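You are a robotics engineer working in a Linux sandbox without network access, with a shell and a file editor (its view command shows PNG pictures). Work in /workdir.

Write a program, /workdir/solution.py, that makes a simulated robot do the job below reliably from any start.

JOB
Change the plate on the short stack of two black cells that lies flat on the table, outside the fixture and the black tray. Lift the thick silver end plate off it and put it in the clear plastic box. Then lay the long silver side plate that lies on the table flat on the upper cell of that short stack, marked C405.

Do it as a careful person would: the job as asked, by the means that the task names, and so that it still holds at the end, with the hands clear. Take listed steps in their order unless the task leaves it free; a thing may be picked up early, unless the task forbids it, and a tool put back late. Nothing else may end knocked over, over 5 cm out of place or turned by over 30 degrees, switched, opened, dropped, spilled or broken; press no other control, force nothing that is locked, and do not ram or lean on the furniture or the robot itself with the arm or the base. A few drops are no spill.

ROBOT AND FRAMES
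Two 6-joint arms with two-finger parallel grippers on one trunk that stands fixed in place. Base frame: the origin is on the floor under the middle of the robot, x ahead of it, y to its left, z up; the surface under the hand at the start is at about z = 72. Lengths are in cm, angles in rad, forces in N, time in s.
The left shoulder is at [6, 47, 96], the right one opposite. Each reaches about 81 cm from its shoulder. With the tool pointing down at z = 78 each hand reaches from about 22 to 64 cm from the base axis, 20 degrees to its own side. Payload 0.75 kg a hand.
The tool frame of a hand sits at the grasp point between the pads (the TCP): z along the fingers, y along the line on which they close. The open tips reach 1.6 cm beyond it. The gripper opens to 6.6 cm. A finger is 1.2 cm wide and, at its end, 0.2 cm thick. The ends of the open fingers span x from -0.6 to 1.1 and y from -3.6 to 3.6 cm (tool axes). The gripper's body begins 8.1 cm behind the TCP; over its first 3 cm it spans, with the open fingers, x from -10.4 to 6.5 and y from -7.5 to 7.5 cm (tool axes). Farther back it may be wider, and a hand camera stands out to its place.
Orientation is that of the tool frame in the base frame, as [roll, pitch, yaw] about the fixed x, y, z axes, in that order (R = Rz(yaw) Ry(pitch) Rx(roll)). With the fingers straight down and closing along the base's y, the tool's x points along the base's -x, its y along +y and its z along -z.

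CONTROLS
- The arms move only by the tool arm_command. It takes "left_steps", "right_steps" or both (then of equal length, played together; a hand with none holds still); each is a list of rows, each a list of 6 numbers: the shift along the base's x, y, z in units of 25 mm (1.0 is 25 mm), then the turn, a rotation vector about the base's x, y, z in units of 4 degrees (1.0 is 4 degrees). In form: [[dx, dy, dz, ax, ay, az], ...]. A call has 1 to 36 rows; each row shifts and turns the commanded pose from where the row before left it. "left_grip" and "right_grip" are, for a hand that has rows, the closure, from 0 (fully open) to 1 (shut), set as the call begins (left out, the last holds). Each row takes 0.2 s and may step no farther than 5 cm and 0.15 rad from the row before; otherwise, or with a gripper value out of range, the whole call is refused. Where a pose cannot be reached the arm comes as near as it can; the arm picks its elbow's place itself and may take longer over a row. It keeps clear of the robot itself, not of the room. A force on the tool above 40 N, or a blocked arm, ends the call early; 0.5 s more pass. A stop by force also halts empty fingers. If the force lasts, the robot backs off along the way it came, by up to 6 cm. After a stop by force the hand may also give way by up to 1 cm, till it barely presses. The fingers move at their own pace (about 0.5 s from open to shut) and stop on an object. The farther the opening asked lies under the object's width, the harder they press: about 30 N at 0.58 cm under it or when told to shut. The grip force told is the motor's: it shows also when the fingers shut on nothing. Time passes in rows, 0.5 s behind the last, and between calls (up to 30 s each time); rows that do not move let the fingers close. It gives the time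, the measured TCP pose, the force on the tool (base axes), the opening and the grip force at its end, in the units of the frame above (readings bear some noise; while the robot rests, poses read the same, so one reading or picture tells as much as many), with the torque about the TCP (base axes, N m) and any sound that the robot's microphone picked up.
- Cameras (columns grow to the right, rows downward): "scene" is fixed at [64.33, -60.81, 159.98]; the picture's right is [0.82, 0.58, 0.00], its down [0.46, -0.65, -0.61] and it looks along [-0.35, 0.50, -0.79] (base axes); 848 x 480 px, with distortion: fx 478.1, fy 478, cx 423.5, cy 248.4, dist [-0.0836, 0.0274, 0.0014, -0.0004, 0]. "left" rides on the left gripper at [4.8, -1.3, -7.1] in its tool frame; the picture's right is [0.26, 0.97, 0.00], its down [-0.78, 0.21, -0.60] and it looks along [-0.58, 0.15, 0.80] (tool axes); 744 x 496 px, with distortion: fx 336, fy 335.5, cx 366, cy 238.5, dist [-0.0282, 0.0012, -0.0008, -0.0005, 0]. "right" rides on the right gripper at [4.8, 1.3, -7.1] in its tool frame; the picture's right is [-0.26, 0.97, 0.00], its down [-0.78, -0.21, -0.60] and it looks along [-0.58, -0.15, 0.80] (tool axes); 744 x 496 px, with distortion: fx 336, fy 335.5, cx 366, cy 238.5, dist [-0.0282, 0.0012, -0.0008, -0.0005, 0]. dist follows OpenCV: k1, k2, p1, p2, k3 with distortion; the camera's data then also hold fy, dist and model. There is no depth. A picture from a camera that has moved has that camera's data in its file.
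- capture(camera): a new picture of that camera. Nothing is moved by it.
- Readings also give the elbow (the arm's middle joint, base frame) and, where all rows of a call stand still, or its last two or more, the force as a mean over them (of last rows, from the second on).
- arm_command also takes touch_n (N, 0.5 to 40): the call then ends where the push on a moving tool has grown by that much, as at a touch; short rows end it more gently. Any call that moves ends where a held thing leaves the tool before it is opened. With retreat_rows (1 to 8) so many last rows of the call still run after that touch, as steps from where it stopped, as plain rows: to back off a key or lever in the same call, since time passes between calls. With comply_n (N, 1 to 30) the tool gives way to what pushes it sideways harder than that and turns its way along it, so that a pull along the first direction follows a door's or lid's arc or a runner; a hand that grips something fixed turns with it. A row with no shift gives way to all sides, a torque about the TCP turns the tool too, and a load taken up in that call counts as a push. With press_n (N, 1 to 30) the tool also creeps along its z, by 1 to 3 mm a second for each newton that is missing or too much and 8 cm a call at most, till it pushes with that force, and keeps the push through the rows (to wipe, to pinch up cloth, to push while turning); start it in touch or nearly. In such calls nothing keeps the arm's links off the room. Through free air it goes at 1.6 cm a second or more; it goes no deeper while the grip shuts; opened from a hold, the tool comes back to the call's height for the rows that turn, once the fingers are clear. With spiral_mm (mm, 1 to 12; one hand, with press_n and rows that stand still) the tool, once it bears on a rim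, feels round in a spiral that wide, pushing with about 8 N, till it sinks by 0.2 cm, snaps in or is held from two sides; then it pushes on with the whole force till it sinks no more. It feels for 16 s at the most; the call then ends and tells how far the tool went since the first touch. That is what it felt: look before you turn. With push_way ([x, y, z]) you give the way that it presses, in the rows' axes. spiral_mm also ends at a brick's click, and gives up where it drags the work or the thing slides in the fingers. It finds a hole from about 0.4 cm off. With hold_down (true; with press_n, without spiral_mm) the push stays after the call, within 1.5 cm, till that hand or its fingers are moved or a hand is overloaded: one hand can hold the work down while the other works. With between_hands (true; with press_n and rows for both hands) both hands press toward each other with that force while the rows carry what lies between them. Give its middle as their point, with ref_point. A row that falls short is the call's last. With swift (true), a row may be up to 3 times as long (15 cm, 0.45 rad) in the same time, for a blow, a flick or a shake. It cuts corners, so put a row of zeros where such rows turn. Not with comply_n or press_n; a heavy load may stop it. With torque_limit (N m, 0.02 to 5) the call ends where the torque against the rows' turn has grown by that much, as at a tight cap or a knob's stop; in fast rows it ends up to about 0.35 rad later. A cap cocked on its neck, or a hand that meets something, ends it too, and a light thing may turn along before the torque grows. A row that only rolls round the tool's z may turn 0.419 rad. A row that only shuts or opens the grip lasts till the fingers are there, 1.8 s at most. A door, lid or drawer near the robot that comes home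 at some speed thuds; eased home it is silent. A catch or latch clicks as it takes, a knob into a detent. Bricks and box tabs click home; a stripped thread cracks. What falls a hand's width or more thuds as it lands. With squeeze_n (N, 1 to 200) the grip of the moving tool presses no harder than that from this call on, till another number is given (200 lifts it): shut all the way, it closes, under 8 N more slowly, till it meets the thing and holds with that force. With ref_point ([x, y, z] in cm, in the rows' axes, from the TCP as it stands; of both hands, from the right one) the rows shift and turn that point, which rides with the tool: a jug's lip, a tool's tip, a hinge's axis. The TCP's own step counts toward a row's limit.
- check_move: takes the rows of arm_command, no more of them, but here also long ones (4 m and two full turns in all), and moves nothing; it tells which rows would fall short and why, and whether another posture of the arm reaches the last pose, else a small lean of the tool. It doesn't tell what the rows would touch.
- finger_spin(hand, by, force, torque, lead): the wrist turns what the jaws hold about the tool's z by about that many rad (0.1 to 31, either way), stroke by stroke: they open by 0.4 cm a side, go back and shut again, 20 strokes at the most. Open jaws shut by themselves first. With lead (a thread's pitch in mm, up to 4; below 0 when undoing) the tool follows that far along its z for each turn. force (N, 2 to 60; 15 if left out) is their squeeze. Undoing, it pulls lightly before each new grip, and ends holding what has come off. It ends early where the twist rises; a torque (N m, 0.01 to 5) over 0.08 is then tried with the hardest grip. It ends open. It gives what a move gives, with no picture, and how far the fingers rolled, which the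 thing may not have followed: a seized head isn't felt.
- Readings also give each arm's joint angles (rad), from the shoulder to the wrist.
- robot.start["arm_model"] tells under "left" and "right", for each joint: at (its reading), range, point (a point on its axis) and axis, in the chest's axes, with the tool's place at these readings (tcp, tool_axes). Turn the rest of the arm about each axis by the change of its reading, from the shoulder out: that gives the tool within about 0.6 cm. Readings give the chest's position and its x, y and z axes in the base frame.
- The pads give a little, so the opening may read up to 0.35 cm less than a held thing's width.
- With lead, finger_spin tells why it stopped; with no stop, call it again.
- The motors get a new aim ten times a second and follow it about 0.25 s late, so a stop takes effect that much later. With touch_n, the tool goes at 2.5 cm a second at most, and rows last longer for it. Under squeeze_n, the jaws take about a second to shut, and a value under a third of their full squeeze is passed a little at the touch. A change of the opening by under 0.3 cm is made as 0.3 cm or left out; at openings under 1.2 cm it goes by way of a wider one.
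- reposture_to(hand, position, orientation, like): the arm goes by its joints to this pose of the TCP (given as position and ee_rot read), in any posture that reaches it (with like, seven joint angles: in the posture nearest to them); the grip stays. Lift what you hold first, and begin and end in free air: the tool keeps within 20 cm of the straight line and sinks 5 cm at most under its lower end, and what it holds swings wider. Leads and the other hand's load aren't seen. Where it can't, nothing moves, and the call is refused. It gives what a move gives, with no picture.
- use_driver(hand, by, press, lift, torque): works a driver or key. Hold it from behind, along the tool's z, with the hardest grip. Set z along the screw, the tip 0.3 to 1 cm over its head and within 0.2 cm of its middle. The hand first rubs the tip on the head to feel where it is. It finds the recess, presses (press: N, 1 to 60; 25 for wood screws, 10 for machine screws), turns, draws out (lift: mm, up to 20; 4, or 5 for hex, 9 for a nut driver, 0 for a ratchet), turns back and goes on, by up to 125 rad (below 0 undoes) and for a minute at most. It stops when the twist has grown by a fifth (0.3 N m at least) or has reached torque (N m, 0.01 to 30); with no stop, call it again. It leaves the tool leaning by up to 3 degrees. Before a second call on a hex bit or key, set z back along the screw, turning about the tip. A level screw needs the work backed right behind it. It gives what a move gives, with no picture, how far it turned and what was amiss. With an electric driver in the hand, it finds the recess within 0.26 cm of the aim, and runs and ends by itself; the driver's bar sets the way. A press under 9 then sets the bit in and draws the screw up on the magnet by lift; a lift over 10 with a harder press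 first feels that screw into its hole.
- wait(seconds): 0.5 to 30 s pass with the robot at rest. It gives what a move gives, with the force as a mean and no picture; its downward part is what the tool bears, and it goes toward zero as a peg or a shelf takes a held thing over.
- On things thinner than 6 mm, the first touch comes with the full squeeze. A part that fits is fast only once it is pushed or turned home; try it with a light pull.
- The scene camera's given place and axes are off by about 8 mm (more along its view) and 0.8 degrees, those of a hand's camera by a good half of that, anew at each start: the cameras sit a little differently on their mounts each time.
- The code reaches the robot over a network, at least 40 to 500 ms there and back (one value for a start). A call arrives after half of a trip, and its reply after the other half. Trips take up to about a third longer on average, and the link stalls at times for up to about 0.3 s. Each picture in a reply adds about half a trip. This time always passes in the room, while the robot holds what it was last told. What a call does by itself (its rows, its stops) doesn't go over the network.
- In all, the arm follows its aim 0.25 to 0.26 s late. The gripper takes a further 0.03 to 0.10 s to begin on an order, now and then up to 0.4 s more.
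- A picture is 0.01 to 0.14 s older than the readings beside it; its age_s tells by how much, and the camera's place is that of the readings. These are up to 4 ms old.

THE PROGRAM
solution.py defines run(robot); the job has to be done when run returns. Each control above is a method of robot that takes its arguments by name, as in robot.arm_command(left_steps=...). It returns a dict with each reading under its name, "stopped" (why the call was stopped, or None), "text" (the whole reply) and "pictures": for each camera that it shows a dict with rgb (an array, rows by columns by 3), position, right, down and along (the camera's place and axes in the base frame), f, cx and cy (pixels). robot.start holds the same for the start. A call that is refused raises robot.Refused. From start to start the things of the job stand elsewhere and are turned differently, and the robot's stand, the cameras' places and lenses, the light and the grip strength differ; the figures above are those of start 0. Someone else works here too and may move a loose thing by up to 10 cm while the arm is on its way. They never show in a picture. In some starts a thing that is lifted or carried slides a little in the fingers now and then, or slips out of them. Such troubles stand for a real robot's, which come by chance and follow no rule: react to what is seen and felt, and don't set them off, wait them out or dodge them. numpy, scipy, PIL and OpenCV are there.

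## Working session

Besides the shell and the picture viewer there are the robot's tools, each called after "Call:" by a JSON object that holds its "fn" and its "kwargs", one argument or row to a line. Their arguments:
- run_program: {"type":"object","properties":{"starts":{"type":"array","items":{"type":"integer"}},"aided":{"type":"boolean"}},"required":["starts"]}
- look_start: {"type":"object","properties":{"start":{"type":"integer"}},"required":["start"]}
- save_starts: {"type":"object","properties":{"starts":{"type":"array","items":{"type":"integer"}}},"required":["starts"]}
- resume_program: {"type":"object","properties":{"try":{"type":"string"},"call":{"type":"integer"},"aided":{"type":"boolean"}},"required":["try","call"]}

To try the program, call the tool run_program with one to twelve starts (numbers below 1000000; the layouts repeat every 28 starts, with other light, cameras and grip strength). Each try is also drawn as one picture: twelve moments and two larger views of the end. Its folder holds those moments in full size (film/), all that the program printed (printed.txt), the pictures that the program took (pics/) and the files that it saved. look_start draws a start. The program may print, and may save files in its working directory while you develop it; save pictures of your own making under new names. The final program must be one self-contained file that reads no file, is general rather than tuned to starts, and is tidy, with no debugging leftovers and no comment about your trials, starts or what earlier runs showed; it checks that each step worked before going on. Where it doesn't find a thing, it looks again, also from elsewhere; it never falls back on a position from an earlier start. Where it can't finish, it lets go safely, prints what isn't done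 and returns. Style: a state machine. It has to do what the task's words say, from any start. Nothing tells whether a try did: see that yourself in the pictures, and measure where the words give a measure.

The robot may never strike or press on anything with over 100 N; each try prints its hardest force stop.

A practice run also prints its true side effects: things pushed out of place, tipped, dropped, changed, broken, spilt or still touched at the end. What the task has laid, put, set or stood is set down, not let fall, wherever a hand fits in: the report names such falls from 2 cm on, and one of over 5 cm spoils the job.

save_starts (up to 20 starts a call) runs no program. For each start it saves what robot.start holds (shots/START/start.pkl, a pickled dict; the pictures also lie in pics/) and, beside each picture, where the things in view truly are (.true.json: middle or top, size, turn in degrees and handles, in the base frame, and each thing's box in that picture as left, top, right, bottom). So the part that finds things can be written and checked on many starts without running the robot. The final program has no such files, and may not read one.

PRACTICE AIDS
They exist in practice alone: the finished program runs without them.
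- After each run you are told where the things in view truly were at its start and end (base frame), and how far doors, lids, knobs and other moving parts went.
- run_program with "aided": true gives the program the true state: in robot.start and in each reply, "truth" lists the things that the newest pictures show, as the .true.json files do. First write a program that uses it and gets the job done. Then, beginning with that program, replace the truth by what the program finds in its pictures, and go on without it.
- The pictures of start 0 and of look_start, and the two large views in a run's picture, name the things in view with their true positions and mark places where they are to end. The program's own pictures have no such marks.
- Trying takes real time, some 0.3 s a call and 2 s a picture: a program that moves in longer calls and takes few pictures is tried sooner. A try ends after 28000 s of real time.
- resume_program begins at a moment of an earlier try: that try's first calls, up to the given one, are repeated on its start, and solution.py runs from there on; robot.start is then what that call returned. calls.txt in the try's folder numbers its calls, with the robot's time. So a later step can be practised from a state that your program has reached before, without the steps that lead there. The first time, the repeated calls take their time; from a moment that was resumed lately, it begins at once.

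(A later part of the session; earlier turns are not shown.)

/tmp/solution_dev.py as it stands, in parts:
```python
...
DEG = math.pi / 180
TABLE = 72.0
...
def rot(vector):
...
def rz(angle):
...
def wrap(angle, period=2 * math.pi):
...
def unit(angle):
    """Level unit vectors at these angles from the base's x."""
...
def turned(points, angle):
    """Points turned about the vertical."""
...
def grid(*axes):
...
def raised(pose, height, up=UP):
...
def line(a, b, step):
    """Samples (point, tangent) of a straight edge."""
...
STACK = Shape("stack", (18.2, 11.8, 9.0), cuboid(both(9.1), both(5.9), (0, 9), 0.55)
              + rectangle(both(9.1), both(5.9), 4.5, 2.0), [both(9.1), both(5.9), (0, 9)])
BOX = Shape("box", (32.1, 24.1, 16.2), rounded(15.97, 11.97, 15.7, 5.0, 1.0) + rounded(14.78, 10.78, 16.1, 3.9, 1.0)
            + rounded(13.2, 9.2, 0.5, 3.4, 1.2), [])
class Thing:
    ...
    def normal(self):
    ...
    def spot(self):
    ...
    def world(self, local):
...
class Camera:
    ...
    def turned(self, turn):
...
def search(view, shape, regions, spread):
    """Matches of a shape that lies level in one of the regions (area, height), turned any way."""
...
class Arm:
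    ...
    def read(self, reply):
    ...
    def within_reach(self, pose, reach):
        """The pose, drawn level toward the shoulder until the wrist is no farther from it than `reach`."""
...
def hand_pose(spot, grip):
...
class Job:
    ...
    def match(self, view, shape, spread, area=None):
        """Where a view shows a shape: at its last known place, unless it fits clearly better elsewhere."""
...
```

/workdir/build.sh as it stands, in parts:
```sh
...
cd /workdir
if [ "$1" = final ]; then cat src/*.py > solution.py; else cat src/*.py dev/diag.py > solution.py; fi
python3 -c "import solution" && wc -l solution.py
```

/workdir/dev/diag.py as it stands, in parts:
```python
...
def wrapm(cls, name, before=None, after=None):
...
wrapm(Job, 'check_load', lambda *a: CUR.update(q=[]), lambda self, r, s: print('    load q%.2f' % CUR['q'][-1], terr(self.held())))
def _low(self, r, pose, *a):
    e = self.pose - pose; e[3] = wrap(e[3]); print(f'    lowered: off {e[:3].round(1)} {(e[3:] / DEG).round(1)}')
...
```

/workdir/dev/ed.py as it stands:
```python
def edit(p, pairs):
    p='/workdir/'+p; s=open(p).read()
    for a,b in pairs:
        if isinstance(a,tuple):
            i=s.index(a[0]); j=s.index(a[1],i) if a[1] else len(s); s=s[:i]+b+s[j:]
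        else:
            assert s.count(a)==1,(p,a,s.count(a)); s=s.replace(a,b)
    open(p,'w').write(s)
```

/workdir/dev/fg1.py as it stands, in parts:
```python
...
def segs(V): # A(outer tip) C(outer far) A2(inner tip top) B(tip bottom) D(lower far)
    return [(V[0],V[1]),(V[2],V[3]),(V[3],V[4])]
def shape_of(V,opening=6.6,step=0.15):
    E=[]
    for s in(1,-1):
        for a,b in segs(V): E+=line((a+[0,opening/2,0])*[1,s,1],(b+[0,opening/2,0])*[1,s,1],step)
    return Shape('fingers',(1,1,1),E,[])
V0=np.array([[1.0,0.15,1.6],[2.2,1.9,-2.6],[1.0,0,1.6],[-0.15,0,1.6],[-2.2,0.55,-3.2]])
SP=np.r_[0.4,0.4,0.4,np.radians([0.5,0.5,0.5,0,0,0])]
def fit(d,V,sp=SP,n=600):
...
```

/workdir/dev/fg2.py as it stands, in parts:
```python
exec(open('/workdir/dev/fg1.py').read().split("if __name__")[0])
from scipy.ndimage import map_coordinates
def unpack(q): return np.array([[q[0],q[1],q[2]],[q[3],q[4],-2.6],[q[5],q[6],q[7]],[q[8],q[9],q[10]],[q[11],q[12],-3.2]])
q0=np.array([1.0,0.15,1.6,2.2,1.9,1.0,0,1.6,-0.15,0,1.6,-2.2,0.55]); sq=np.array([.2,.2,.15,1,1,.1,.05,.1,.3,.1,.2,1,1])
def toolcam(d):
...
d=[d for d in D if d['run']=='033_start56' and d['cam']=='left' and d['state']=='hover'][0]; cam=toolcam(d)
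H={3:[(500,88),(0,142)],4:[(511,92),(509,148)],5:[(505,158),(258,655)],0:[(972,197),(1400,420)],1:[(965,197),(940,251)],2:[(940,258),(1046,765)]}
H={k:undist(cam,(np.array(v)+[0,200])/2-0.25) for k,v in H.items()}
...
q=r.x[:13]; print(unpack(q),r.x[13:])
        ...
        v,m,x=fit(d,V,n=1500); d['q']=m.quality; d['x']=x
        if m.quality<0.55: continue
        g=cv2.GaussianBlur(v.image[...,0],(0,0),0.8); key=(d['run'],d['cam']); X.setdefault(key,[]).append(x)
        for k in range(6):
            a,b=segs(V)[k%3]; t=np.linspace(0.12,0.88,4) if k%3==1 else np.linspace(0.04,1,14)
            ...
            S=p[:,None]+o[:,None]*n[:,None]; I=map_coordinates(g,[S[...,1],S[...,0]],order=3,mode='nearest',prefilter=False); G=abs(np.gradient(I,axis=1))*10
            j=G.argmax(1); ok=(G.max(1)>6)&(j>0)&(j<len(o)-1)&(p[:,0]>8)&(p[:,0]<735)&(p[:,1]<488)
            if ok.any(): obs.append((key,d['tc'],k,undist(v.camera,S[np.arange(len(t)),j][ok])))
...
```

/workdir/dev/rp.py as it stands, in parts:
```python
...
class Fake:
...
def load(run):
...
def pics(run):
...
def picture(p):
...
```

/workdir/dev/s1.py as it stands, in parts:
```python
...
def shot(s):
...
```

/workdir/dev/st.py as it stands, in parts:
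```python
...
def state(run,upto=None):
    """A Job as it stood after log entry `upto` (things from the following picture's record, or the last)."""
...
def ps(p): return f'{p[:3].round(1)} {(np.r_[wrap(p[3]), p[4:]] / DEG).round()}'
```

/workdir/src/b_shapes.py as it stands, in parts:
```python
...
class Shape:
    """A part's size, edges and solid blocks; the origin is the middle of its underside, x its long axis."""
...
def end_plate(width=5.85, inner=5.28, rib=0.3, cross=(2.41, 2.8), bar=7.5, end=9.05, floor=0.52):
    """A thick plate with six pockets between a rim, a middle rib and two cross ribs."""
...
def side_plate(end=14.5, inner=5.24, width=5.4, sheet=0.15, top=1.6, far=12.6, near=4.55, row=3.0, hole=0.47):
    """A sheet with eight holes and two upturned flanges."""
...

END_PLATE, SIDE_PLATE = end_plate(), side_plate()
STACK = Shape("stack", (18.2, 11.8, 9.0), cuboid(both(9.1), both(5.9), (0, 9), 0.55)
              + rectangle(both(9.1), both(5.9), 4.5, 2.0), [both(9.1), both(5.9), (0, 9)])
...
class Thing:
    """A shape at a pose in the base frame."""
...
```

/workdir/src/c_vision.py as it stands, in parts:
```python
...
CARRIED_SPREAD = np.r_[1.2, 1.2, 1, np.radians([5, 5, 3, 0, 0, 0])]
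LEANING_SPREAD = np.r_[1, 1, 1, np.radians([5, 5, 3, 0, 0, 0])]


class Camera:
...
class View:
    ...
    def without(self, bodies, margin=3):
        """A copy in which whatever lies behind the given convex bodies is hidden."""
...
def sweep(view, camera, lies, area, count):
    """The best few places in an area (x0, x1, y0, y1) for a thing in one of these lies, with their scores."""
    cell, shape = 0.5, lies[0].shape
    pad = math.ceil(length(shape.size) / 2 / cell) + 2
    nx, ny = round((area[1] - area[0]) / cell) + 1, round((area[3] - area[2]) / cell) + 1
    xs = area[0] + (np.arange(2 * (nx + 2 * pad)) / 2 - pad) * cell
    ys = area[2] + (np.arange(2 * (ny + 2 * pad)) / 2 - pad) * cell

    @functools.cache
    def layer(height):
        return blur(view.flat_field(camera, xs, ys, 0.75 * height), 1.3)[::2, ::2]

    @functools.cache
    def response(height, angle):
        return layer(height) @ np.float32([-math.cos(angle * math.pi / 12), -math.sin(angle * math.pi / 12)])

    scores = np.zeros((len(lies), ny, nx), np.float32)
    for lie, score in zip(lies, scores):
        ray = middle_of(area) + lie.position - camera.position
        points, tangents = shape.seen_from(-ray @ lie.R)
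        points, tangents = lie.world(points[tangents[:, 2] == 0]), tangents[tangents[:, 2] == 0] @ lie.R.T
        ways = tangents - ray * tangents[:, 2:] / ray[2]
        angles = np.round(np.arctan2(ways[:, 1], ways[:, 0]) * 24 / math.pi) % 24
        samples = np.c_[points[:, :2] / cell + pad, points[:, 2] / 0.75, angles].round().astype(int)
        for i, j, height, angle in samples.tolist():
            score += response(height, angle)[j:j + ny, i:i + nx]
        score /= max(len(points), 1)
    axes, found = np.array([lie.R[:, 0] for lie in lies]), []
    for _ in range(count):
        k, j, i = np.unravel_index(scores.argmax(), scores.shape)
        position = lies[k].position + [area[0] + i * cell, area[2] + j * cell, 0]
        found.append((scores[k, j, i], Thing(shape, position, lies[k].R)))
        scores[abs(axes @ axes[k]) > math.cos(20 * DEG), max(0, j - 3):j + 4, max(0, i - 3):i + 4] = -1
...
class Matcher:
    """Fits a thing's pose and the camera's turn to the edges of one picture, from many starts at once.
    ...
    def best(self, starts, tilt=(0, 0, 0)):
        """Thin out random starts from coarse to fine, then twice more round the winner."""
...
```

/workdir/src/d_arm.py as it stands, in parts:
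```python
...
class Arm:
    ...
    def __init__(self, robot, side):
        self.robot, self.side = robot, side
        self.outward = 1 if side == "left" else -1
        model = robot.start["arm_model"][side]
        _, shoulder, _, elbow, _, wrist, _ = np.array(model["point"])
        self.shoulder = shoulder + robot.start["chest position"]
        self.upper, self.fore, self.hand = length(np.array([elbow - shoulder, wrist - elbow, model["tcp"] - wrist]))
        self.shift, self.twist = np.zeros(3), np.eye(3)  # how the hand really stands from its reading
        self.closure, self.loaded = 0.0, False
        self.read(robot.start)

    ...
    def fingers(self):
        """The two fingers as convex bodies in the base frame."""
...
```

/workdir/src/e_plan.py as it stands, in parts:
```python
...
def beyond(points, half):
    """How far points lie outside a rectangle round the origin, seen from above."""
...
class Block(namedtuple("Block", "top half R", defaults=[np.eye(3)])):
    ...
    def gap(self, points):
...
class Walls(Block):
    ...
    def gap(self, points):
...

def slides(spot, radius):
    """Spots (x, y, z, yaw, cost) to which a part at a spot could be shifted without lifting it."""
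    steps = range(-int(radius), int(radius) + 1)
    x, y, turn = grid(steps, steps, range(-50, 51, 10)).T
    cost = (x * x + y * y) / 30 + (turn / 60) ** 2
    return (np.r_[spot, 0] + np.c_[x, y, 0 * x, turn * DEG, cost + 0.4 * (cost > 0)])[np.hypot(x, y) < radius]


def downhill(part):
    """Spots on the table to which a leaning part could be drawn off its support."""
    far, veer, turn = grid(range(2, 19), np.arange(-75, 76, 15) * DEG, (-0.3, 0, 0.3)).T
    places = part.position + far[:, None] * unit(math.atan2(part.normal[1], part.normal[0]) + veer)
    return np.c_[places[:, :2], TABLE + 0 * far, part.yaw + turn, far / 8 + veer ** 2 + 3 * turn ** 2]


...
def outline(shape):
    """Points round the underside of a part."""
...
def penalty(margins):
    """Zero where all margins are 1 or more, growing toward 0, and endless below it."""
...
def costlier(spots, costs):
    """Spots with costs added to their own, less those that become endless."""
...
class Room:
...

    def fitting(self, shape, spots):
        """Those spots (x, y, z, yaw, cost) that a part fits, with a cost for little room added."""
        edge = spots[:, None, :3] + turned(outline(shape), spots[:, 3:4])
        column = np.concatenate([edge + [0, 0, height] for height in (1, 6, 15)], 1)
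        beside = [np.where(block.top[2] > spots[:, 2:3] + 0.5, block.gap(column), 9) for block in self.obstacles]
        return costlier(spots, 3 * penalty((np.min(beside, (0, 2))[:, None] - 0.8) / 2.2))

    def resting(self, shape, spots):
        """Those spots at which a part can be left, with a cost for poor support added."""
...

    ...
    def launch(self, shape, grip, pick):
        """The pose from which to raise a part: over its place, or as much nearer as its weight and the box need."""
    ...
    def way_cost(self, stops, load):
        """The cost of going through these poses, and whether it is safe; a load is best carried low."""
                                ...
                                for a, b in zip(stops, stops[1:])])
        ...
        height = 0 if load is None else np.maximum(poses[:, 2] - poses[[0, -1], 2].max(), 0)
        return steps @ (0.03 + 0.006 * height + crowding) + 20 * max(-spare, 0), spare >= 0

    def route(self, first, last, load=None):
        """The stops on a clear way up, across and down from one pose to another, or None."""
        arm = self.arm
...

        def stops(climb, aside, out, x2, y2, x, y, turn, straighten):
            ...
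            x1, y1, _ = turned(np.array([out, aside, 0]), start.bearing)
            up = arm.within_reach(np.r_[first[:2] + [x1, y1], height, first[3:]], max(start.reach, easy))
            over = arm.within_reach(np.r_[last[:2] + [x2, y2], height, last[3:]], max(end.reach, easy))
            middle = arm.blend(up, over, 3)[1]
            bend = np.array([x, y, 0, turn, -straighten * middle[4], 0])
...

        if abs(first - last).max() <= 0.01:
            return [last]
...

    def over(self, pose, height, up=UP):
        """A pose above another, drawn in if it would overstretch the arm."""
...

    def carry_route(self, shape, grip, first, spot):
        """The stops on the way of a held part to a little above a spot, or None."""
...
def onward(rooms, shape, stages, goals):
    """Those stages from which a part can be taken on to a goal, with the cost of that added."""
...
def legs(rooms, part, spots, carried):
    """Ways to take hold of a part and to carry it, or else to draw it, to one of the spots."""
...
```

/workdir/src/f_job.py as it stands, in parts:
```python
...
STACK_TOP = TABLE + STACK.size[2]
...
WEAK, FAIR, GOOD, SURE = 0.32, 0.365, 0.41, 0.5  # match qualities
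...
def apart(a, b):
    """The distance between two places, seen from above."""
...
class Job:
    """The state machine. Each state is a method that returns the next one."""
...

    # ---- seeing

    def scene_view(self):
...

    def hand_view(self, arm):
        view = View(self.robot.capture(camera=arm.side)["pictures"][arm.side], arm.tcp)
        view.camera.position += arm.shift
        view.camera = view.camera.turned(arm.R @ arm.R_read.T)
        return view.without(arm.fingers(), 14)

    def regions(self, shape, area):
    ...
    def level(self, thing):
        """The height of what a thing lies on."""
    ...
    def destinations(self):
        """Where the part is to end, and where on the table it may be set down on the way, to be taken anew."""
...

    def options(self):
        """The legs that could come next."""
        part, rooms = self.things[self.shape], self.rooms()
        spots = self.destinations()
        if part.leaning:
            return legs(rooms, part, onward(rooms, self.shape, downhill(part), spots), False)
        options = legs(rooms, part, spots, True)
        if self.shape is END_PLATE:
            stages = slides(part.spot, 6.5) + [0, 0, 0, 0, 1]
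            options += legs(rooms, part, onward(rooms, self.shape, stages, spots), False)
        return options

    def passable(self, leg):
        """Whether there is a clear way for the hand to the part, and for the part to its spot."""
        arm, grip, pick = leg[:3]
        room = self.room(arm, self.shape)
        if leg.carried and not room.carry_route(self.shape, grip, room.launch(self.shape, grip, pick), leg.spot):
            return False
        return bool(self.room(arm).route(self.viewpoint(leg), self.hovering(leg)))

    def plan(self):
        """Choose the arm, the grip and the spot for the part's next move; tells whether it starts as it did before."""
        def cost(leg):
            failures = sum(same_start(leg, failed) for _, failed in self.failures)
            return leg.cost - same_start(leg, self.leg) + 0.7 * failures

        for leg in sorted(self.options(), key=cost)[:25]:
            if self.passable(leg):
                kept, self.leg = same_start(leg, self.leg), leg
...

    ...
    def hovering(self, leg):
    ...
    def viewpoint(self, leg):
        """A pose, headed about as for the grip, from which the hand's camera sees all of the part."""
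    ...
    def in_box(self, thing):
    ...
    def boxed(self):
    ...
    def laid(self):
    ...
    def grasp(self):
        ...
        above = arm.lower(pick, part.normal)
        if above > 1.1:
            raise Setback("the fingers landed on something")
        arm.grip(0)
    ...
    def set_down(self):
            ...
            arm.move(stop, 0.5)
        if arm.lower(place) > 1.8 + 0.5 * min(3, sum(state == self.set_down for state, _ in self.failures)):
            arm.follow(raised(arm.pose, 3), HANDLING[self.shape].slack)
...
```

View /tmp/v.png

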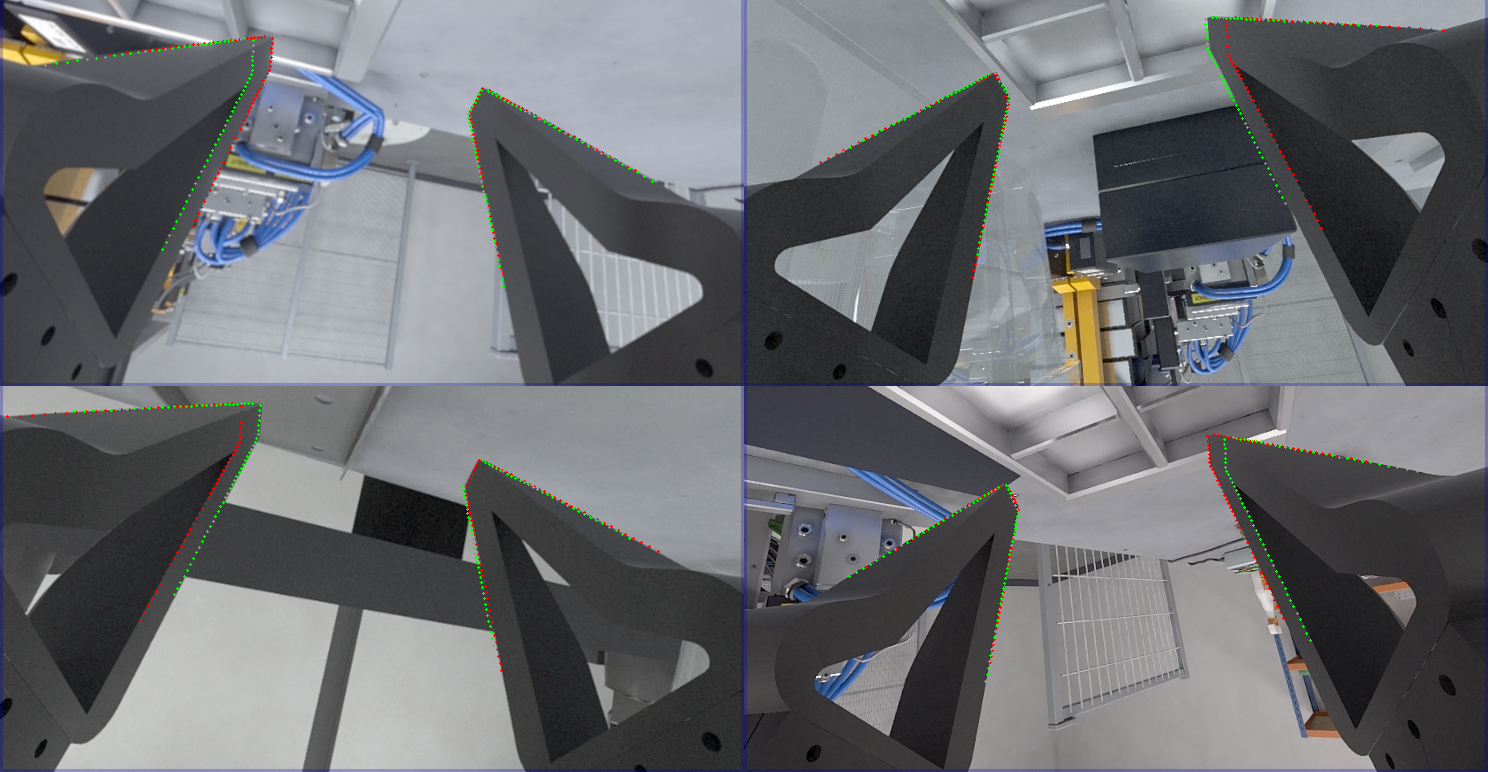

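```bash
cd /workdir; python3 - <<'EOF'
s=open('/workdir/dev/fg1.py').read()
s=s.replace("return [(V[0],V[1]),(V[2],V[3]),(V[3],V[4])]","return [(V[0],V[1]),(V[2],V[3]),(V[3],V[4]),(V[5],V[6]),(V[5],V[7])]")
s=s.replace("for a,b in segs(V): E+=line((a+[0,opening/2,0])*[1,s,1],(b+[0,opening/2,0])*[1,s,1],step)","for k,(a,b) in enumerate(segs(V)): E+=line((a+[0,opening/2,0])*[1,s,1],(b+[0,opening/2,0])*[1,s,1],(0.15,0.06,0.15,0.25,0.25)[k])")
s=s.replace("SP=np.r_[0.4,0.4,0.4,np.radians([0.5,0.5,0.5,0,0,0])]","SP=np.r_[0.5,0.5,0.6,np.radians([0.4,0.4,0.4,0,0,0])]")
open('/workdir/dev/fg1.py','w').write(s)
s=open('/workdir/dev/fg2.py').read()
s=s.replace("[q[11],q[12],-3.2]])","[q[11],q[12],-3.2],[q[13],q[14],q[15]],[q[16],q[17],-3.2],[q[18],q[19],-2.0]])")
s=s.replace("q0=np.array([1.0,0.15,1.6,2.2,1.9,1.0,0,1.6,-0.15,0,1.6,-2.2,0.55]); sq=np.array([.2,.2,.15,1,1,.1,.05,.1,.3,.1,.2,1,1])","q0=np.array([0.94,0.2,1.6,1.76,2.1,1.0,0.02,1.6,-0.05,0.01,1.58,-1.81,0.5,0.2,0.15,0,-1.2,0.5,1,0.3]); sq=np.array([.2,.2,.15,1,1,.1,.05,.1,.3,.1,.2,1,1,.5,.2,.7,1,.3,1,.3])")
s=s.replace("k<3","k<5").replace("k%3","k%5").replace("range(6):","range(10):").replace("13]","20]").replace("[13:","[20:").replace(":13]",":20]").replace("13+6","20+6").replace("q[20],q[14]","q[13],q[14]")
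s=s.replace("H={3:[(500,88),(0,142)],4:[(511,92),(509,148)],5:[(505,158),(258,655)],0:[(972,197),(1400,420)],1:[(965,197),(940,251)],2:[(940,258),(1046,765)]}",
"H={5:[(500,88),(0,142)],6:[(511,92),(509,148)],7:[(505,158),(258,655)],8:[(455,195),(146,778)],9:[(455,195),(200,375)],0:[(972,197),(1400,420)],1:[(965,197),(940,251)],2:[(940,258),(1046,765)],3:[(993,302),(1113,785)],4:[(993,302),(1200,505)]}")
s=s.replace("G.max(1)>6","G.max(1)>(6 if k%5<3 else 1.5)").replace("m.quality<0.55","m.quality<0.5")
open('/workdir/dev/fg2.py','w').write(s)
EOF
grep -n "def unpack" dev/fg2.py; time python3 dev/fg2.py
```

```text
3:def unpack(q): return np.array([[q[0],q[1],q[2]],[q[3],q[4],-2.6],[q[5],q[6],q[7]],[q[8],q[9],q[10]],[q[11],q[12],-3.2],[q[13],q[14],q[15]],[q[16],q[17],-3.2],[q[18],q[19],-2.0]])
[[ 0.91  0.17  1.59]
 [ 1.98  1.46 -2.6 ]
 [ 1.    0.02  1.62]
 [-0.05  0.01  1.54]
 [-1.74  0.45 -3.2 ]
 [ 0.32  0.15 -0.2 ]
 [-0.74  0.43 -3.2 ]
 [ 0.71  0.33 -2.  ]] [ 0.01  0.07  0.08  0.   -0.   -0.01]
0 95 q [0.62 0.67 0.7  0.73] res 0.4151164110121052 
 [[0.916, 0.276, 1.618], [1.738, 2.183, -2.6], [0.998, 0.043, 1.598], [-0.07, 0.042, 1.588], [-1.839, 0.538, -3.2], [0.276, 0.249, -0.153], [-0.838, 0.559, -3.2], [0.571, 0.505, -2.0]] 
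mean [-0.11 -0.04  0.14  0.03  0.    0.02] sd [0.42 0.29 0.51 0.24 0.21 0.26]
1 95 q [0.7  0.74 0.77 0.8 ] res 0.4184291618067108 
 [[0.918, 0.28, 1.62], [1.722, 2.236, -2.6], [0.998, 0.043, 1.596], [-0.069, 0.044, 1.591], [-1.855, 0.548, -3.2], [0.273, 0.255, -0.142], [-0.852, 0.568, -3.2], [0.559, 0.52, -2.0]] 
mean [-0.11 -0.04  0.14  0.03  0.    0.01] sd [0.42 0.29 0.51 0.25 0.2  0.28]
[-0.89  0.06  1.59  0.   -0.01 -0.  ] [-1.11 -0.21  1.1  -0.    0.    0.  ]
real	3m49.815s
user	5m19.616s
sys	0m0.840s
```

```bash
cd /workdir; cat > /tmp/a.py <<'EOF'
exec(open('/workdir/dev/fg1.py').read().split("if __name__")[0])
import re
V,Z=pickle.load(open('/tmp/fgV.pkl','rb')); V=V.round(2)
SP=np.r_[0.5,0.5,0.6,np.radians([0.3,0.3,0.3,0,0,0])]
E=[];Q=[];t=time.time()
for d in D:
    v,m,x=fit(d,V,SP,1500); e=x[:3]-Z[d['run'],d['cam']][:3]; E.append(e); Q.append(m.quality)
    if abs(e).max()>0.2 or m.quality<0.62: print(d['run'],d['cam'],d['state'],'q%.2f'%m.quality,x[:3],e)
print(np.std(E,0),np.mean(E,0),np.percentile(Q,[0,5,50]),(time.time()-t)/len(D))
rows=[]
for f in sorted(glob.glob('/workdir/runs/03[0-3]_start*/diag.txt')):
    run=f.split('/')[-2]; st=None
    for l in open(f):
        m=re.match(r'\[(\w+)\]',l)
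        if m: st=m.group(1)
        m=re.match(r'\s+plan (\w+).*?pick \[[^\]]*\] \[([^\]]*)\]',l)
        if m: side=m.group(1); lean=float(m.group(2).split()[1])*DEG
        m=re.match(r'\s+#\d+ (end|side) plate',l)
        if m and st=='hover': part=m.group(1)
        if 'lowered' in l and st=='grasp' and (run,side) in Z:
            z=float(re.search(r'\[([^\]]*)\]',l).group(1).split()[2]); x=Z[run,side]
            rows.append((part=='end',z,x[2]*math.cos(lean)+x[0]*math.sin(lean),lean/DEG,int(run.split('start')[1]),x[2]*math.sin(lean)-x[0]*math.cos(lean),x[1]))
rows=np.array(rows)
for e in(0,1):
    r=rows[rows[:,0]==e]; res=r[:,1]-r[:,2]; print(e,len(r),'before',r[:,1].mean().round(2),r[:,1].std().round(2),'after',np.median(res).round(2),res.std().round(2),np.percentile(res,[2,16,84,98]),'\n',r[abs(res-np.median(res))>0.45][:,1:].round(2))
EOF
python3 /tmp/a.py | cut -c1-200
```

```text
030_start12 right approach q0.77 [-0.06 -0.07  0.42] [ 0.21 -0.01  0.12]
033_start57 left approach q0.73 [-0.35  0.09  0.12] [ 0.04 -0.08 -0.22]
[0.04 0.02 0.05] [ 0.01 -0.   -0.02] [0.64 0.7  0.77] 0.22774066423114978
0 93 before 0.35 0.59 after 0.07 0.16 [-0.27 -0.05  0.2   0.31] 
 [[ 1.4   0.29 -0.   23.    0.46 -0.04]
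 [ 0.1   0.53 -0.   45.   -0.19 -0.36]]
1 116 before 0.22 0.47 after 0.09 0.32 [-0.12 -0.01  0.2   1.33] 
 [[ 1.1   0.13 30.   27.    1.12  0.3 ]
 [ 0.9   0.03 35.   33.    1.05 -0.09]
 [ 0.6  -0.07 40.   41.   -0.12 -0.  ]
 [ 1.3  -0.16 30.   46.    0.13 -0.04]
 [ 1.1   0.01 40.   57.    0.51  0.16]
 [ 1.6   0.27 35.   58.    1.54 -0.21]
 [ 1.6   0.27 35.   58.    1.54 -0.21]
 [ 1.7   0.27 35.   58.    1.54 -0.21]
 [ 1.6   0.27 35.   58.    1.54 -0.21]
 [ 1.    0.27 35.   58.    1.54 -0.21]]
```

```bash
cd /workdir; cat > /tmp/e4.py <<'EOF'
exec(open('/workdir/dev/ed.py').read())
edit('src/b_shapes.py',[
('''END_PLATE, SIDE_PLATE = end_plate(), side_plate()
''','''def open_fingers():
    """The outlines of the open fingers and of their cut-outs, in the tool frame."""
    heel, notch = (-0.07, 3.34, 1.59), (0.27, 3.56, -0.14)
    lines = [((0.92, 3.58, 1.62), (1.72, 5.54, -2.6), 0.15), ((1.0, 3.34, 1.6), heel, 0.06),
             (heel, (-1.86, 3.85, -3.2), 0.15), (notch, (-0.85, 3.87, -3.2), 0.25), (notch, (0.56, 3.82, -2.0), 0.25)]
    edges = np.array([e for a, b, step in lines for e in line(a, b, step)])
    return Shape("fingers", (0, 0, 0), np.r_[edges, edges * np.tile([1, -1, 1], 2)], [])


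END_PLATE, SIDE_PLATE, OPEN_FINGERS = end_plate(), side_plate(), open_fingers()
'''),
])
edit('src/c_vision.py',[
('''LEANING_SPREAD = np.r_[1, 1, 1, np.radians([5, 5, 3, 0, 0, 0])]
''','''LEANING_SPREAD = np.r_[1, 1, 1, np.radians([5, 5, 3, 0, 0, 0])]
MOUNT_SPREAD = np.r_[0.55, 0.55, 0.55, np.radians([0.3, 0.3, 0.3, 0, 0, 0])]
'''),
])
edit('src/d_arm.py',[
('''        self.closure, self.loaded = 0.0, False
''','''        self.mount = np.zeros(3)  # how its camera really sits from its given place, in tool axes
        self.closure, self.loaded = 0.0, False
'''),
])
edit('src/f_job.py',[
('''    def hand_view(self, arm):
''','''    def hand_view(self, arm):
        """A picture from an open hand; the fingers in it show how the camera sits on its mount."""
'''),
('''        return view.without(arm.fingers(), 14)
''','''        fingers = Matcher(view, Thing(OPEN_FINGERS, arm.tcp, arm.R), MOUNT_SPREAD).best(2000)
        if fingers.quality > SURE + 0.1:
            arm.mount = (arm.tcp - fingers.thing.position) @ arm.R
        view.camera.position += arm.R @ arm.mount
        return view.without(arm.fingers(), 14)
'''),
('''        if above > 1.1:
''','''        if above > 0.8 + 0.3 * self.doubts(self.grasp):
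'''),
('''1.8 + 0.5 * min(3, sum(state == self.set_down for state, _ in self.failures)):''','''1.8 + 0.5 * self.doubts(self.set_down):'''),
('''    # ---- seeing
''','''    def doubts(self, state):
        """How far to doubt a height at which a state keeps failing, from 0 to 3."""
        return min(3, sum(failed == state for failed, _ in self.failures))

    # ---- seeing
'''),
])
edit('dev/diag.py',[("def _low(","wrapm(Job, 'hand_view', lambda *a: CUR.update(q=[]), lambda self, r, arm: print('    mount q%.2f' % CUR['q'][-1], arm.mount.round(2)))\ndef _low(")])
EOF
python3 /tmp/e4.py; ./build.sh; cat > /tmp/a.py <<'EOF'
exec(open('/workdir/dev/st.py').read())
ims=[]
for run in('033_start55','033_start62'):
    job=state(run); print({s.name:(t.position.round(1),round(t.yaw/DEG)) for s,t in job.things.items()},job.shape.name,job.button)
    o=job.options(); print(len(o))
    for l in sorted(o,key=lambda l:l.cost)[:4]: print(l.arm.side,l.cost,l.carried,ps(l.pick),ps(hand_pose(l.spot,l.grip)),job.passable(l))
    ims.append(picture(pics(run)[-1])['rgb'][...,::-1])
cv2.imwrite('/tmp/v.png',np.hstack(ims))
EOF
python3 /tmp/a.py
```

```text
1547 solution.py
{'end plate': (array([ 33.5, -29.7,  72.4]), 3), 'stack': (array([46. , -3.6, 72. ]), -180), 'box': (array([ 32.7, -29.7,  72. ]), 4), 'side plate': (array([30.9, 43. , 72. ]), 96)} side plate [43.06 46.16 80.  ]
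0
{'end plate': (array([ 46.7, -20.5,  72. ]), -1), 'stack': (array([57.7, -8.4, 72. ]), -1), 'box': (array([ 51.3, -36.3,  72. ]), 0), 'side plate': (array([38.6, 16.6, 72. ]), 58)} end plate [54.82 41.35 80.  ]
0
```

View /tmp/v.png

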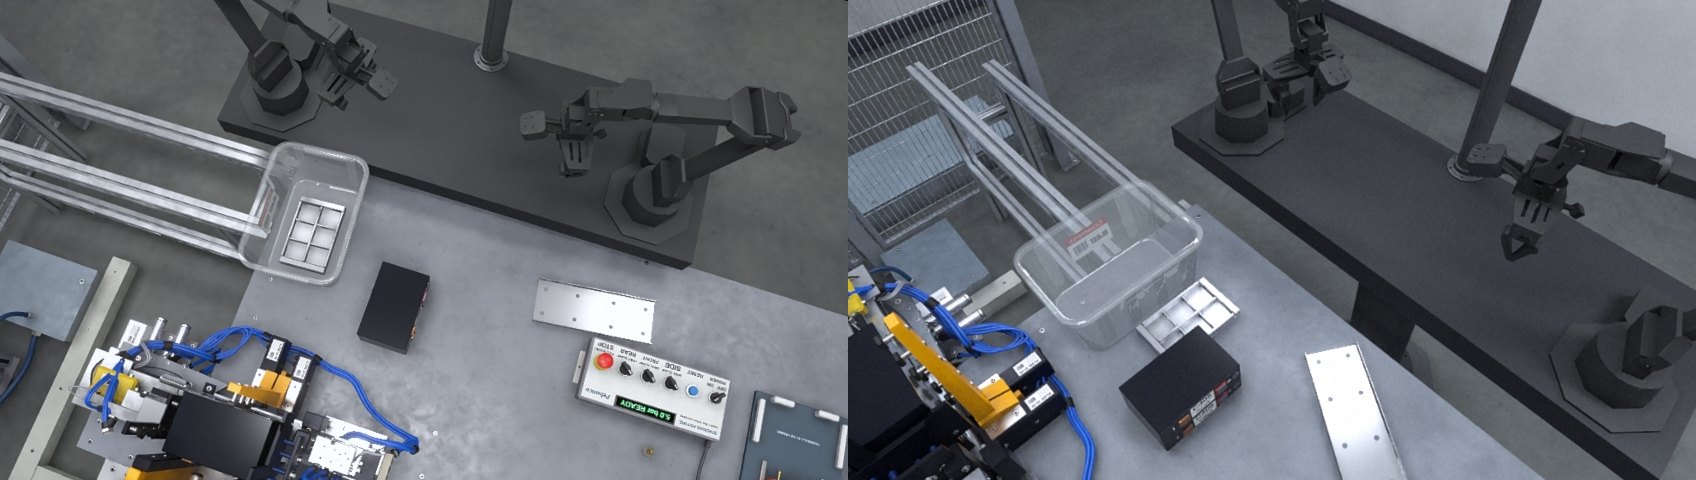

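```bash
cd /workdir; cat > /tmp/e5.py <<'EOF'
exec(open('/workdir/dev/ed.py').read())
edit('src/e_plan.py',[
(('def slides(','def downhill'),'''def slides(spot, radius, step=1):
    """Spots (x, y, z, yaw, cost) to which a part at a spot could be shifted without lifting it."""
    steps = np.arange(-radius // step + 1, radius // step + 1) * step
    x, y, turn = grid(steps, steps, 10 * steps[abs(steps) <= 5]).T
    cost = (x * x + y * y) / 30 + (turn / 60) ** 2
    return (np.r_[spot, 0] + np.c_[x, y, 0 * x, turn * DEG, cost + 0.4 * (cost > 0)])[np.hypot(x, y) < radius]


'''),
(('    def fitting(','    def resting('),'''    def side_gap(self, shape, spots, heights):
        """How near a part at spots is to whatever stands beside it, up to these heights above it."""
        edge = spots[:, None, :3] + turned(outline(shape), spots[:, 3:4])
        column = np.concatenate([edge + [0, 0, height] for height in heights], 1)
        return np.min([np.where(block.top[2] > spots[:, 2] + 0.5, block.gap(column).min(1), 9)
                       for block in self.obstacles], 0)

    def fitting(self, shape, spots):
        """Those spots (x, y, z, yaw, cost) that a part fits, with a cost for little room added."""
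        return costlier(spots, 3 * penalty((self.side_gap(shape, spots, (1, 6, 15))[:, None] - 0.8) / 2.2))

    def sliding(self, part, spots):
        """Those spots to which a part can be slid in a straight line, with a cost for brushing past things added."""
        way = part.spot + np.linspace(0, 1, 9)[:, None, None] * (spots[:, :4] - part.spot)
        gaps = np.array([self.side_gap(part.shape, stage, [1]) for stage in way]).T
        return costlier(spots, penalty((gaps[:, 1:] - np.minimum(gaps[:, :1] - 0.3, 0.8)) / 1.5))

'''),
('''        return steps @ (0.03 + 0.006 * height + crowding) + 20 * max(-spare, 0), spare >= 0''',
'''        return steps @ (0.03 + 0.006 * height + crowding) + (spare < 0) * (3 - 20 * spare), spare >= 0'''),
('''            up = arm.within_reach(np.r_[first[:2] + [x1, y1], height, first[3:]], max(start.reach, easy))
            over = arm.within_reach(np.r_[last[:2] + [x2, y2], height, last[3:]], max(end.reach, easy))
''','''            up, over = (arm.within_reach(np.r_[pose[:2] + shift, max(height, pose[2]), pose[3:]], max(reach, easy))
                        for pose, shift, reach in ((first, [x1, y1], start.reach), (last, [x2, y2], end.reach)))
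'''),
(('        if abs(first - last).max() <= 0.01:','    def over('),'''        @functools.cache
        def rating(choice):
            cost, safe = self.way_cost(stops(*choice), load)
            return cost + 0.15 * max(-choice[0], 0), safe  # cutting the corner is for when the arm can't rise so far

        if abs(first - last).max() <= 0.01:
            return [last]
        choices = [(0, 2, 4, 6, 9, 12, 15, 18, -4, -8, -12), (0, -9, -6, -3, 3, 6, 9)] + [(0, -4, -2, 2, 4)] * 3
        choices += [(0, -7, 7), (0, -7, 7), (0, -0.7, 0.7), (0, 1) if load is None else (0,)]
        best = (0,) * len(choices)
        for i, values in list(enumerate(choices)) * 3:
            for trial in [best[:i] + (value,) + best[i + 1:] for value in values]:
                if rating(trial)[0] < rating(best)[0] - 0.02:
                    best = trial
        return stops(*best)[1:] if rating(best)[1] else None

'''),
])
edit('src/f_job.py',[
(('    def options(self):','    def plan(self):'),'''    def options(self):
        """Lists of legs that could come next: the usual ones, then those that draw the part out of a tight place."""
        part, rooms, spots = self.things[self.shape], self.rooms(), self.destinations()

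        def drawn(stages):
            return legs(rooms, part, onward(rooms, self.shape, stages + [0, 0, 0, 0, 1], spots), False)

        if part.leaning:
            yield drawn(downhill(part))
        elif self.shape is END_PLATE and part.position[2] > TABLE + 2:
            yield legs(rooms, part, spots, True) + drawn(slides(part.spot, 6.5))
        else:
            yield legs(rooms, part, spots, True)
            yield drawn(rooms[0].sliding(part, slides(part.spot, 19, 2)))

    def passable(self, leg):
        """Whether there is a clear way for the hand to the part, and for the part to its spot."""
        arm, grip, pick = leg[:3]
        room = self.room(arm, self.shape)
        if leg.carried:
            clear = room.carry_route(self.shape, grip, room.launch(self.shape, grip, pick), leg.spot)
        else:
            clear = room.way_cost([pick, hand_pose(leg.spot, grip)], None)[1]
        return bool(clear and self.room(arm).route(self.viewpoint(leg), self.hovering(leg)))

'''),
('''        for leg in sorted(self.options(), key=cost)[:25]:
''','''        for leg in (leg for options in self.options() for leg in sorted(options, key=cost)[:25]):
'''),
])
EOF
python3 /tmp/e5.py; ./build.sh; python3 - <<'EOF'
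import numpy as np
for r,s in((6.5,1),(11,1),(19,2)): print(np.arange(-r // s + 1, r // s + 1) * s)
EOF
cat > /tmp/a.py <<'EOF'
exec(open('/workdir/dev/st.py').read())
for run in('033_start55','033_start62'):
    job=state(run)
    for k in range(4):
        t=time.time(); job.leg=None; job.plan(); l=job.leg
        print(l.arm.side,'%.1f'%l.cost,l.carried,np.round(l.grip[:2],1),ps(l.pick),ps(hand_pose(l.spot,l.grip)),l.spot.round(1),'%.1fs'%(time.time()-t)); job.things[job.shape]=Thing(job.shape,l.spot[:3],rz(l.spot[3]))
        if (job.boxed() if job.shape is END_PLATE else job.laid()): break
job=state('033_start52'); arm=job.arms[1]; job.things[END_PLATE]=Thing(END_PLATE,[40.6,-28.5,72.4],rz(9*DEG))
rest = np.r_[arm.shift + [13, 24 * arm.outward, TABLE + 32], -75 * DEG * arm.outward, 0, 0]
print([ps(p) for p in job.room(arm).route(arm.pose,rest)])
EOF
python3 /tmp/a.py
```

```text
1565 solution.py
[-6. -5. -4. -3. -2. -1.  0.  1.  2.  3.  4.  5.  6.]
[-10  -9  -8  -7  -6  -5  -4  -3  -2  -1   0   1   2   3   4   5   6   7
   8   9  10  11]
[-18 -16 -14 -12 -10  -8  -6  -4  -2   0   2   4   6   8  10  12  14  16
  18]
left 9.2 False [-12.4  -5.3] [37.4 31.2 72.2] [-84.  -0.   0.] [35.4 25.2 72.2] [-84.   0.   0.] [28.9 37.  72.   1.7  7.2] 4.0s
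left 3.7 True [-1.6 -5.3] [34.3 36.  72.2] [96. 45.  0.] [42.7 -7.6 81.2] [-20.  45.   0.] [46.  -3.1 81.  -0.3  2. ] 2.7sTraceback (most recent call last):
  File "/tmp/a.py", line 5, in <module>
    t=time.time(); job.leg=None; job.plan(); l=job.leg
                                 ~~~~~~~~^^
  File "/workdir/src/f_job.py", line 306, in plan
    raise Setback(f"there is no safe way to move the {self.shape.name}")
Setback: there is no safe way to move the end plate
```

```bash
cd /workdir; cat > /tmp/a.py <<'EOF'
exec(open('/workdir/dev/st.py').read())
job=state('033_start62'); part=job.things[END_PLATE]; rooms=job.rooms(); spots=job.destinations()
print([ (type(o).__name__,o.gap(part.world(outline(END_PLATE))+[0,0,1]).min().round(1)) for o in rooms[0].obstacles])
st=slides(part.spot,19,2); a=rooms[0].sliding(part,st); b=onward(rooms,END_PLATE,a,spots); L=legs(rooms,part,b,False)
print(len(st),len(a),len(b),len(L)); print(b[np.argsort(b[:,4])[:5]])
for l in sorted(L,key=lambda l:l.cost)[:12]: print(l.arm.side,'%.1f'%l.cost,np.round(l.grip[:2],1),ps(l.pick),ps(hand_pose(l.spot,l.grip)),job.room(l.arm,END_PLATE).way_cost([l.pick,hand_pose(l.spot,l.grip)],None),bool(job.room(l.arm).route(job.viewpoint(l),job.hovering(l))))
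EOF
python3 /tmp/a.py
```

```text
[('Block', np.float64(1.0)), ('Block', np.float64(18.5)), ('Block', np.float64(37.0)), ('Block', np.float64(15.5)), ('Block', np.float64(0.4)), ('Walls', np.float64(0.4)), ('Block', np.float64(16.1)), ('Block', np.float64(22.8)), ('Block', np.float64(15.8)), ('Block', np.float64(48.0)), ('Block', np.float64(52.0))]
1465 30 2 0
[[ 50.74 -36.52  72.    -0.02  13.68]
 [ 52.74 -36.52  72.    -0.02  14.68]]
```

```bash
cd /workdir; cat > /tmp/e6.py <<'EOF'
exec(open('/workdir/dev/ed.py').read())
edit('src/e_plan.py',[
(('    def side_gap(','    def resting('),'''    def fitting(self, shape, spots):
        """Those spots (x, y, z, yaw, cost) that a part fits, with a cost for little room added."""
        edge = spots[:, None, :3] + turned(outline(shape), spots[:, 3:4])
        column = np.concatenate([edge + [0, 0, height] for height in (1, 6, 15)], 1)
        beside = [np.where(block.top[2] > spots[:, 2:3] + 0.5, block.gap(column), 9) for block in self.obstacles]
        return costlier(spots, 3 * penalty((np.min(beside, (0, 2))[:, None] - 0.8) / 2.2))

    def sliding(self, part, spots):
        """Those spots to which a part can be slid in a straight line, with a cost for brushing past things added."""
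        way = part.spot + np.linspace(0, 1, 9)[:, None] * (spots[:, None, :4] - part.spot)
        edge = way[..., None, :3] + turned(outline(part.shape), way[..., 3:])
        gaps = np.array([beyond((edge - block.top) @ block.R, block.half).min(-1)
                         for block in self.obstacles if block.top[2] > part.position[2] + 0.5])
        return costlier(spots, penalty((gaps - np.minimum(gaps[..., :1] - 0.3, 0.8)).min(0) / 1.5) / 3)

'''),
])
edit('src/f_job.py',[
(('    def options(self):','    def passable('),'''    def options(self):
        """Lists of legs that could come next: the usual ones, then those that draw the part out of a tight place."""
        shape, part, rooms, spots = self.shape, self.things[self.shape], self.rooms(), self.destinations()
        if part.leaning:
            yield legs(rooms, part, onward(rooms, shape, downhill(part), spots), False)
            return
        usual = legs(rooms, part, spots, True)
        if shape is END_PLATE and part.position[2] == STACK_TOP:
            usual += legs(rooms, part, onward(rooms, shape, slides(part.spot, 6.5) + [0, 0, 0, 0, 1], spots), False)
        yield usual
        nearby = slides(part.spot, 19, 2)
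        roomy, free = onward(rooms, shape, nearby, spots), rooms[0].sliding(part, nearby)
        yield legs(rooms, part, rooms[0].sliding(part, roomy), False)
        if len(roomy) and part.position[2] == TABLE:
            gain = apart(part.position, roomy).min() - apart(free[:, None], roomy).min(1)
            yield legs(rooms, part, costlier(free, np.where(gain > 1.5, -gain, np.inf)), False)

'''),
])
EOF
python3 /tmp/e6.py; ./build.sh; cat > /tmp/a.py <<'EOF'
exec(open('/workdir/dev/st.py').read())
for run in('033_start55','033_start62'):
    job=state(run)
    for k in range(4):
        t=time.time(); job.leg=None; job.plan(); l=job.leg
        print(l.arm.side,'%.1f'%l.cost,l.carried,np.round(l.grip[:2],1),ps(l.pick),ps(hand_pose(l.spot,l.grip)),l.spot.round(1),'%.1fs'%(time.time()-t)); job.things[job.shape]=Thing(job.shape,l.spot[:3],rz(l.spot[3]))
        if (job.boxed() if job.shape is END_PLATE else job.laid()): break
job=state('033_start52'); arm=job.arms[1]; job.things[END_PLATE]=Thing(END_PLATE,[40.6,-28.5,72.4],rz(9*DEG))
rest = np.r_[arm.shift + [13, 24 * arm.outward, TABLE + 32], -75 * DEG * arm.outward, 0, 0]
print([ps(p) for p in job.room(arm).route(arm.pose,rest)])
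EOF
python3 /tmp/a.py
```

```text
1565 solution.py
left 7.9 False [-12.4  -5.3] [37.4 31.2 72.2] [-84.  -0.   0.] [35.4 27.2 72.2] [-84.   0.   0.] [28.9 39.  72.   1.7  5.9] 4.0s
left 4.4 True [-3.6 -5.3] [34.5 36.  72.2] [96. 40.  0.] [40.8 -7.4 81.2] [-20.  40.   0.] [46.  -3.6 81.  -0.3  1.8] 2.4s
right -0.9 False [-5.1  5.6] [ 41.8 -14.8  72.5] [-1. 10.  0.] [ 35.8 -14.8  72.5] [-1. 10.  0.] [ 40.7 -20.5  72.   -0.   -0.9] 0.6s
right -1.0 False [-5.1  5.6] [ 35.8 -14.8  72.5] [-1. 10.  0.] [32.  -9.5 72.5] [-21.  10.   0.] [ 34.7 -16.5  72.   -0.4  -1. ] 0.5s
right 0.0 True [-0.  0.] [ 34.7 -16.5  72.5] [159.  10.   0.] [ 51.3 -36.3  72.9] [-0. 10.  0.] [ 51.3 -36.3  72.4   3.1   0. ] 0.7s
['[ 35.9 -28.2  95.9] [-172.   37.    1.]', '[ 25.8 -27.8  98.9] [132.  18.   0.]', '[ 11.9 -24.9 103.9] [75.  0.  0.]']
```

```bash
cd /workdir; python3 - <<'EOF'
exec(open('/workdir/dev/ed.py').read())
edit('src/f_job.py',[("if shape is END_PLATE and part.position[2] == STACK_TOP:","if shape is END_PLATE and self.level(part) == STACK_TOP:"),("if len(roomy) and part.position[2] == TABLE:","if len(roomy) and self.level(part) == TABLE:")])
EOF
./build.sh; cat > dev/z1.py <<'EOF'
exec(open('/workdir/dev/s1.py').read().split("if __name__")[0])
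def ps(p): return f'{p[:3].round(1)} {(np.r_[wrap(p[3]), p[4:]] / DEG).round()}'
def clear(job,th):
    room=job.room(job.arms[0],th.shape); P=th.world(grid(np.linspace(-.5,.5,15),np.linspace(-.5,.5,9),[0])*th.shape.size)+[0,0,1]
    if th.shape is BOX: P=th.world(grid(np.linspace(-.5,.5,15),np.linspace(-.5,.5,9),[0])*[27,19,0])+[0,0,1]
    if BOX in job.things and th.shape is not BOX and job.in_box(th): return False
    return min(o.gap(P).min() for o in room.obstacles[1:] if not(th.position[2]>75 and o.top[2]<=STACK_TOP))>0.1
def scenario(kind,seed):
    r=np.random.default_rng(seed); d,T=shot(seed%28); job=Job(Fake(d)); job.things=dict(T); job.button=T[STACK].position+[-2.9,49.8,8]; S=T[STACK].position
    for _ in range(200):
        mv=r.uniform(4,10.5)*unit(r.uniform(0,7))
        if kind=='side': th=Thing(SIDE_PLATE,T[SIDE_PLATE].position+mv,rz(T[SIDE_PLATE].yaw+r.normal()*5*DEG)); job.shape=SIDE_PLATE
        if kind=='box': th=Thing(BOX,T[BOX].position+mv,rz(T[BOX].yaw+r.normal()*3*DEG)); job.shape=END_PLATE
        if kind=='efall': th=Thing(END_PLATE,S+[r.uniform(-24,-5),r.uniform(-15,12),0],rz(r.uniform(0,4))); job.shape=END_PLATE
        if kind=='sfall': th=Thing(SIDE_PLATE,S+[r.uniform(-22,4),r.uniform(5,28),0],rz(r.uniform(0,4))); job.shape=SIDE_PLATE
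        if kind=='etop': th=Thing(END_PLATE,S+[r.uniform(-8,1),r.uniform(-5,5),9],rz(T[END_PLATE].yaw+r.uniform(-1,1))); job.shape=END_PLATE
        if kind=='stop': th=Thing(SIDE_PLATE,S+[r.uniform(-7,5),r.uniform(-2,5.5),9],rz(r.uniform(-.8,.8))); job.shape=SIDE_PLATE
        if job.shape is SIDE_PLATE: job.things.pop(END_PLATE,0)
        if clear(job,th): break
    else: return None
    job.things[th.shape]=th
    for a in job.arms: a.twist=rot(r.normal(size=3)*[2.5,2.5,4]*DEG); a.shoulder=a.shoulder+r.normal(size=3)*[1.2,1.2,.5]
    return job,th
def solve(job):
    out=''
    for k in range(5):
        if (job.boxed() if job.shape is END_PLATE else job.laid()): return out
        job.leg=None
        try: job.plan()
        except Setback: return out+' NONE'
        l=job.leg; arm=l.arm; out+=f' {arm.side[0]}{"c" if l.carried else "d"}'
        rest=np.r_[13,24*arm.outward,TABLE+32,-75*DEG*arm.outward,0,0]
        if not job.room(arm).route(rest,job.viewpoint(l)): out+=' NOWAYIN'
        job.things[job.shape]=Thing(job.shape,l.spot[:3],rz(l.spot[3]))
        if not job.room(arm).route(raised(hand_pose(l.spot,l.grip),4)+np.r_[np.random.normal(size=3)*.4,np.random.normal(size=3)*1.5*DEG],rest): out+=' NOWAYOUT'
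    return out+' LONG'
if __name__=='__main__':
  for kind in sys.argv[3:]:
    C=Counter()
    for seed in range(int(sys.argv[1]),int(sys.argv[2])):
        sc=scenario(kind,seed)
        if not sc: continue
        job,th=sc; t=time.time(); res=solve(job); C[res]+=1
        if not res.islower() and res: print(kind,seed,'stack',job.things[STACK].position[:2].round(),th.position.round(1),round(th.yaw/DEG),res,'%.0fs'%(time.time()-t),flush=True)
    print(kind,dict(C),flush=True)
EOF
export OMP_NUM_THREADS=1 OPENBLAS_NUM_THREADS=1; (python3 dev/z1.py 0 56 side etop stop > /tmp/z1a.txt 2>&1 & python3 dev/z1.py 0 56 box efall sfall > /tmp/z1b.txt 2>&1; wait); cat /tmp/z1a.txt /tmp/z1b.txt
```

```text
1565 solution.py
side {' lc rc': 16, ' lc': 32, ' lc lc': 8}
etop {' rd rc': 13, ' ld rc': 10, ' rc': 26, ' lc rc': 3, ' rc rc': 1, ' ld lc rc': 3}
stop {' rc': 21, ' lc': 22, '': 10, ' lc rc': 2, ' ld': 1}
Traceback (most recent call last):
  File "/workdir/dev/z1.py", line 41, in <module>
    sc=scenario(kind,seed)
  File "/workdir/dev/z1.py", line 19, in scenario
    if clear(job,th): break
       ~~~~~^^^^^^^^
  File "/workdir/dev/z1.py", line 4, in clear
    room=job.room(job.arms[0],th.shape); P=th.world(grid(np.linspace(-.5,.5,15),np.linspace(-.5,.5,9),[0])*th.shape.size)+[0,0,1]
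  File "/workdir/src/f_job.py", line 225, in room
    return Room(arm, obstacles, HANDLING[load].reach if load else FREE_REACH)
                                ~~~~~~~~^^^^^^
KeyError: <__main__.Shape object at 0x7fc93803c640>
```

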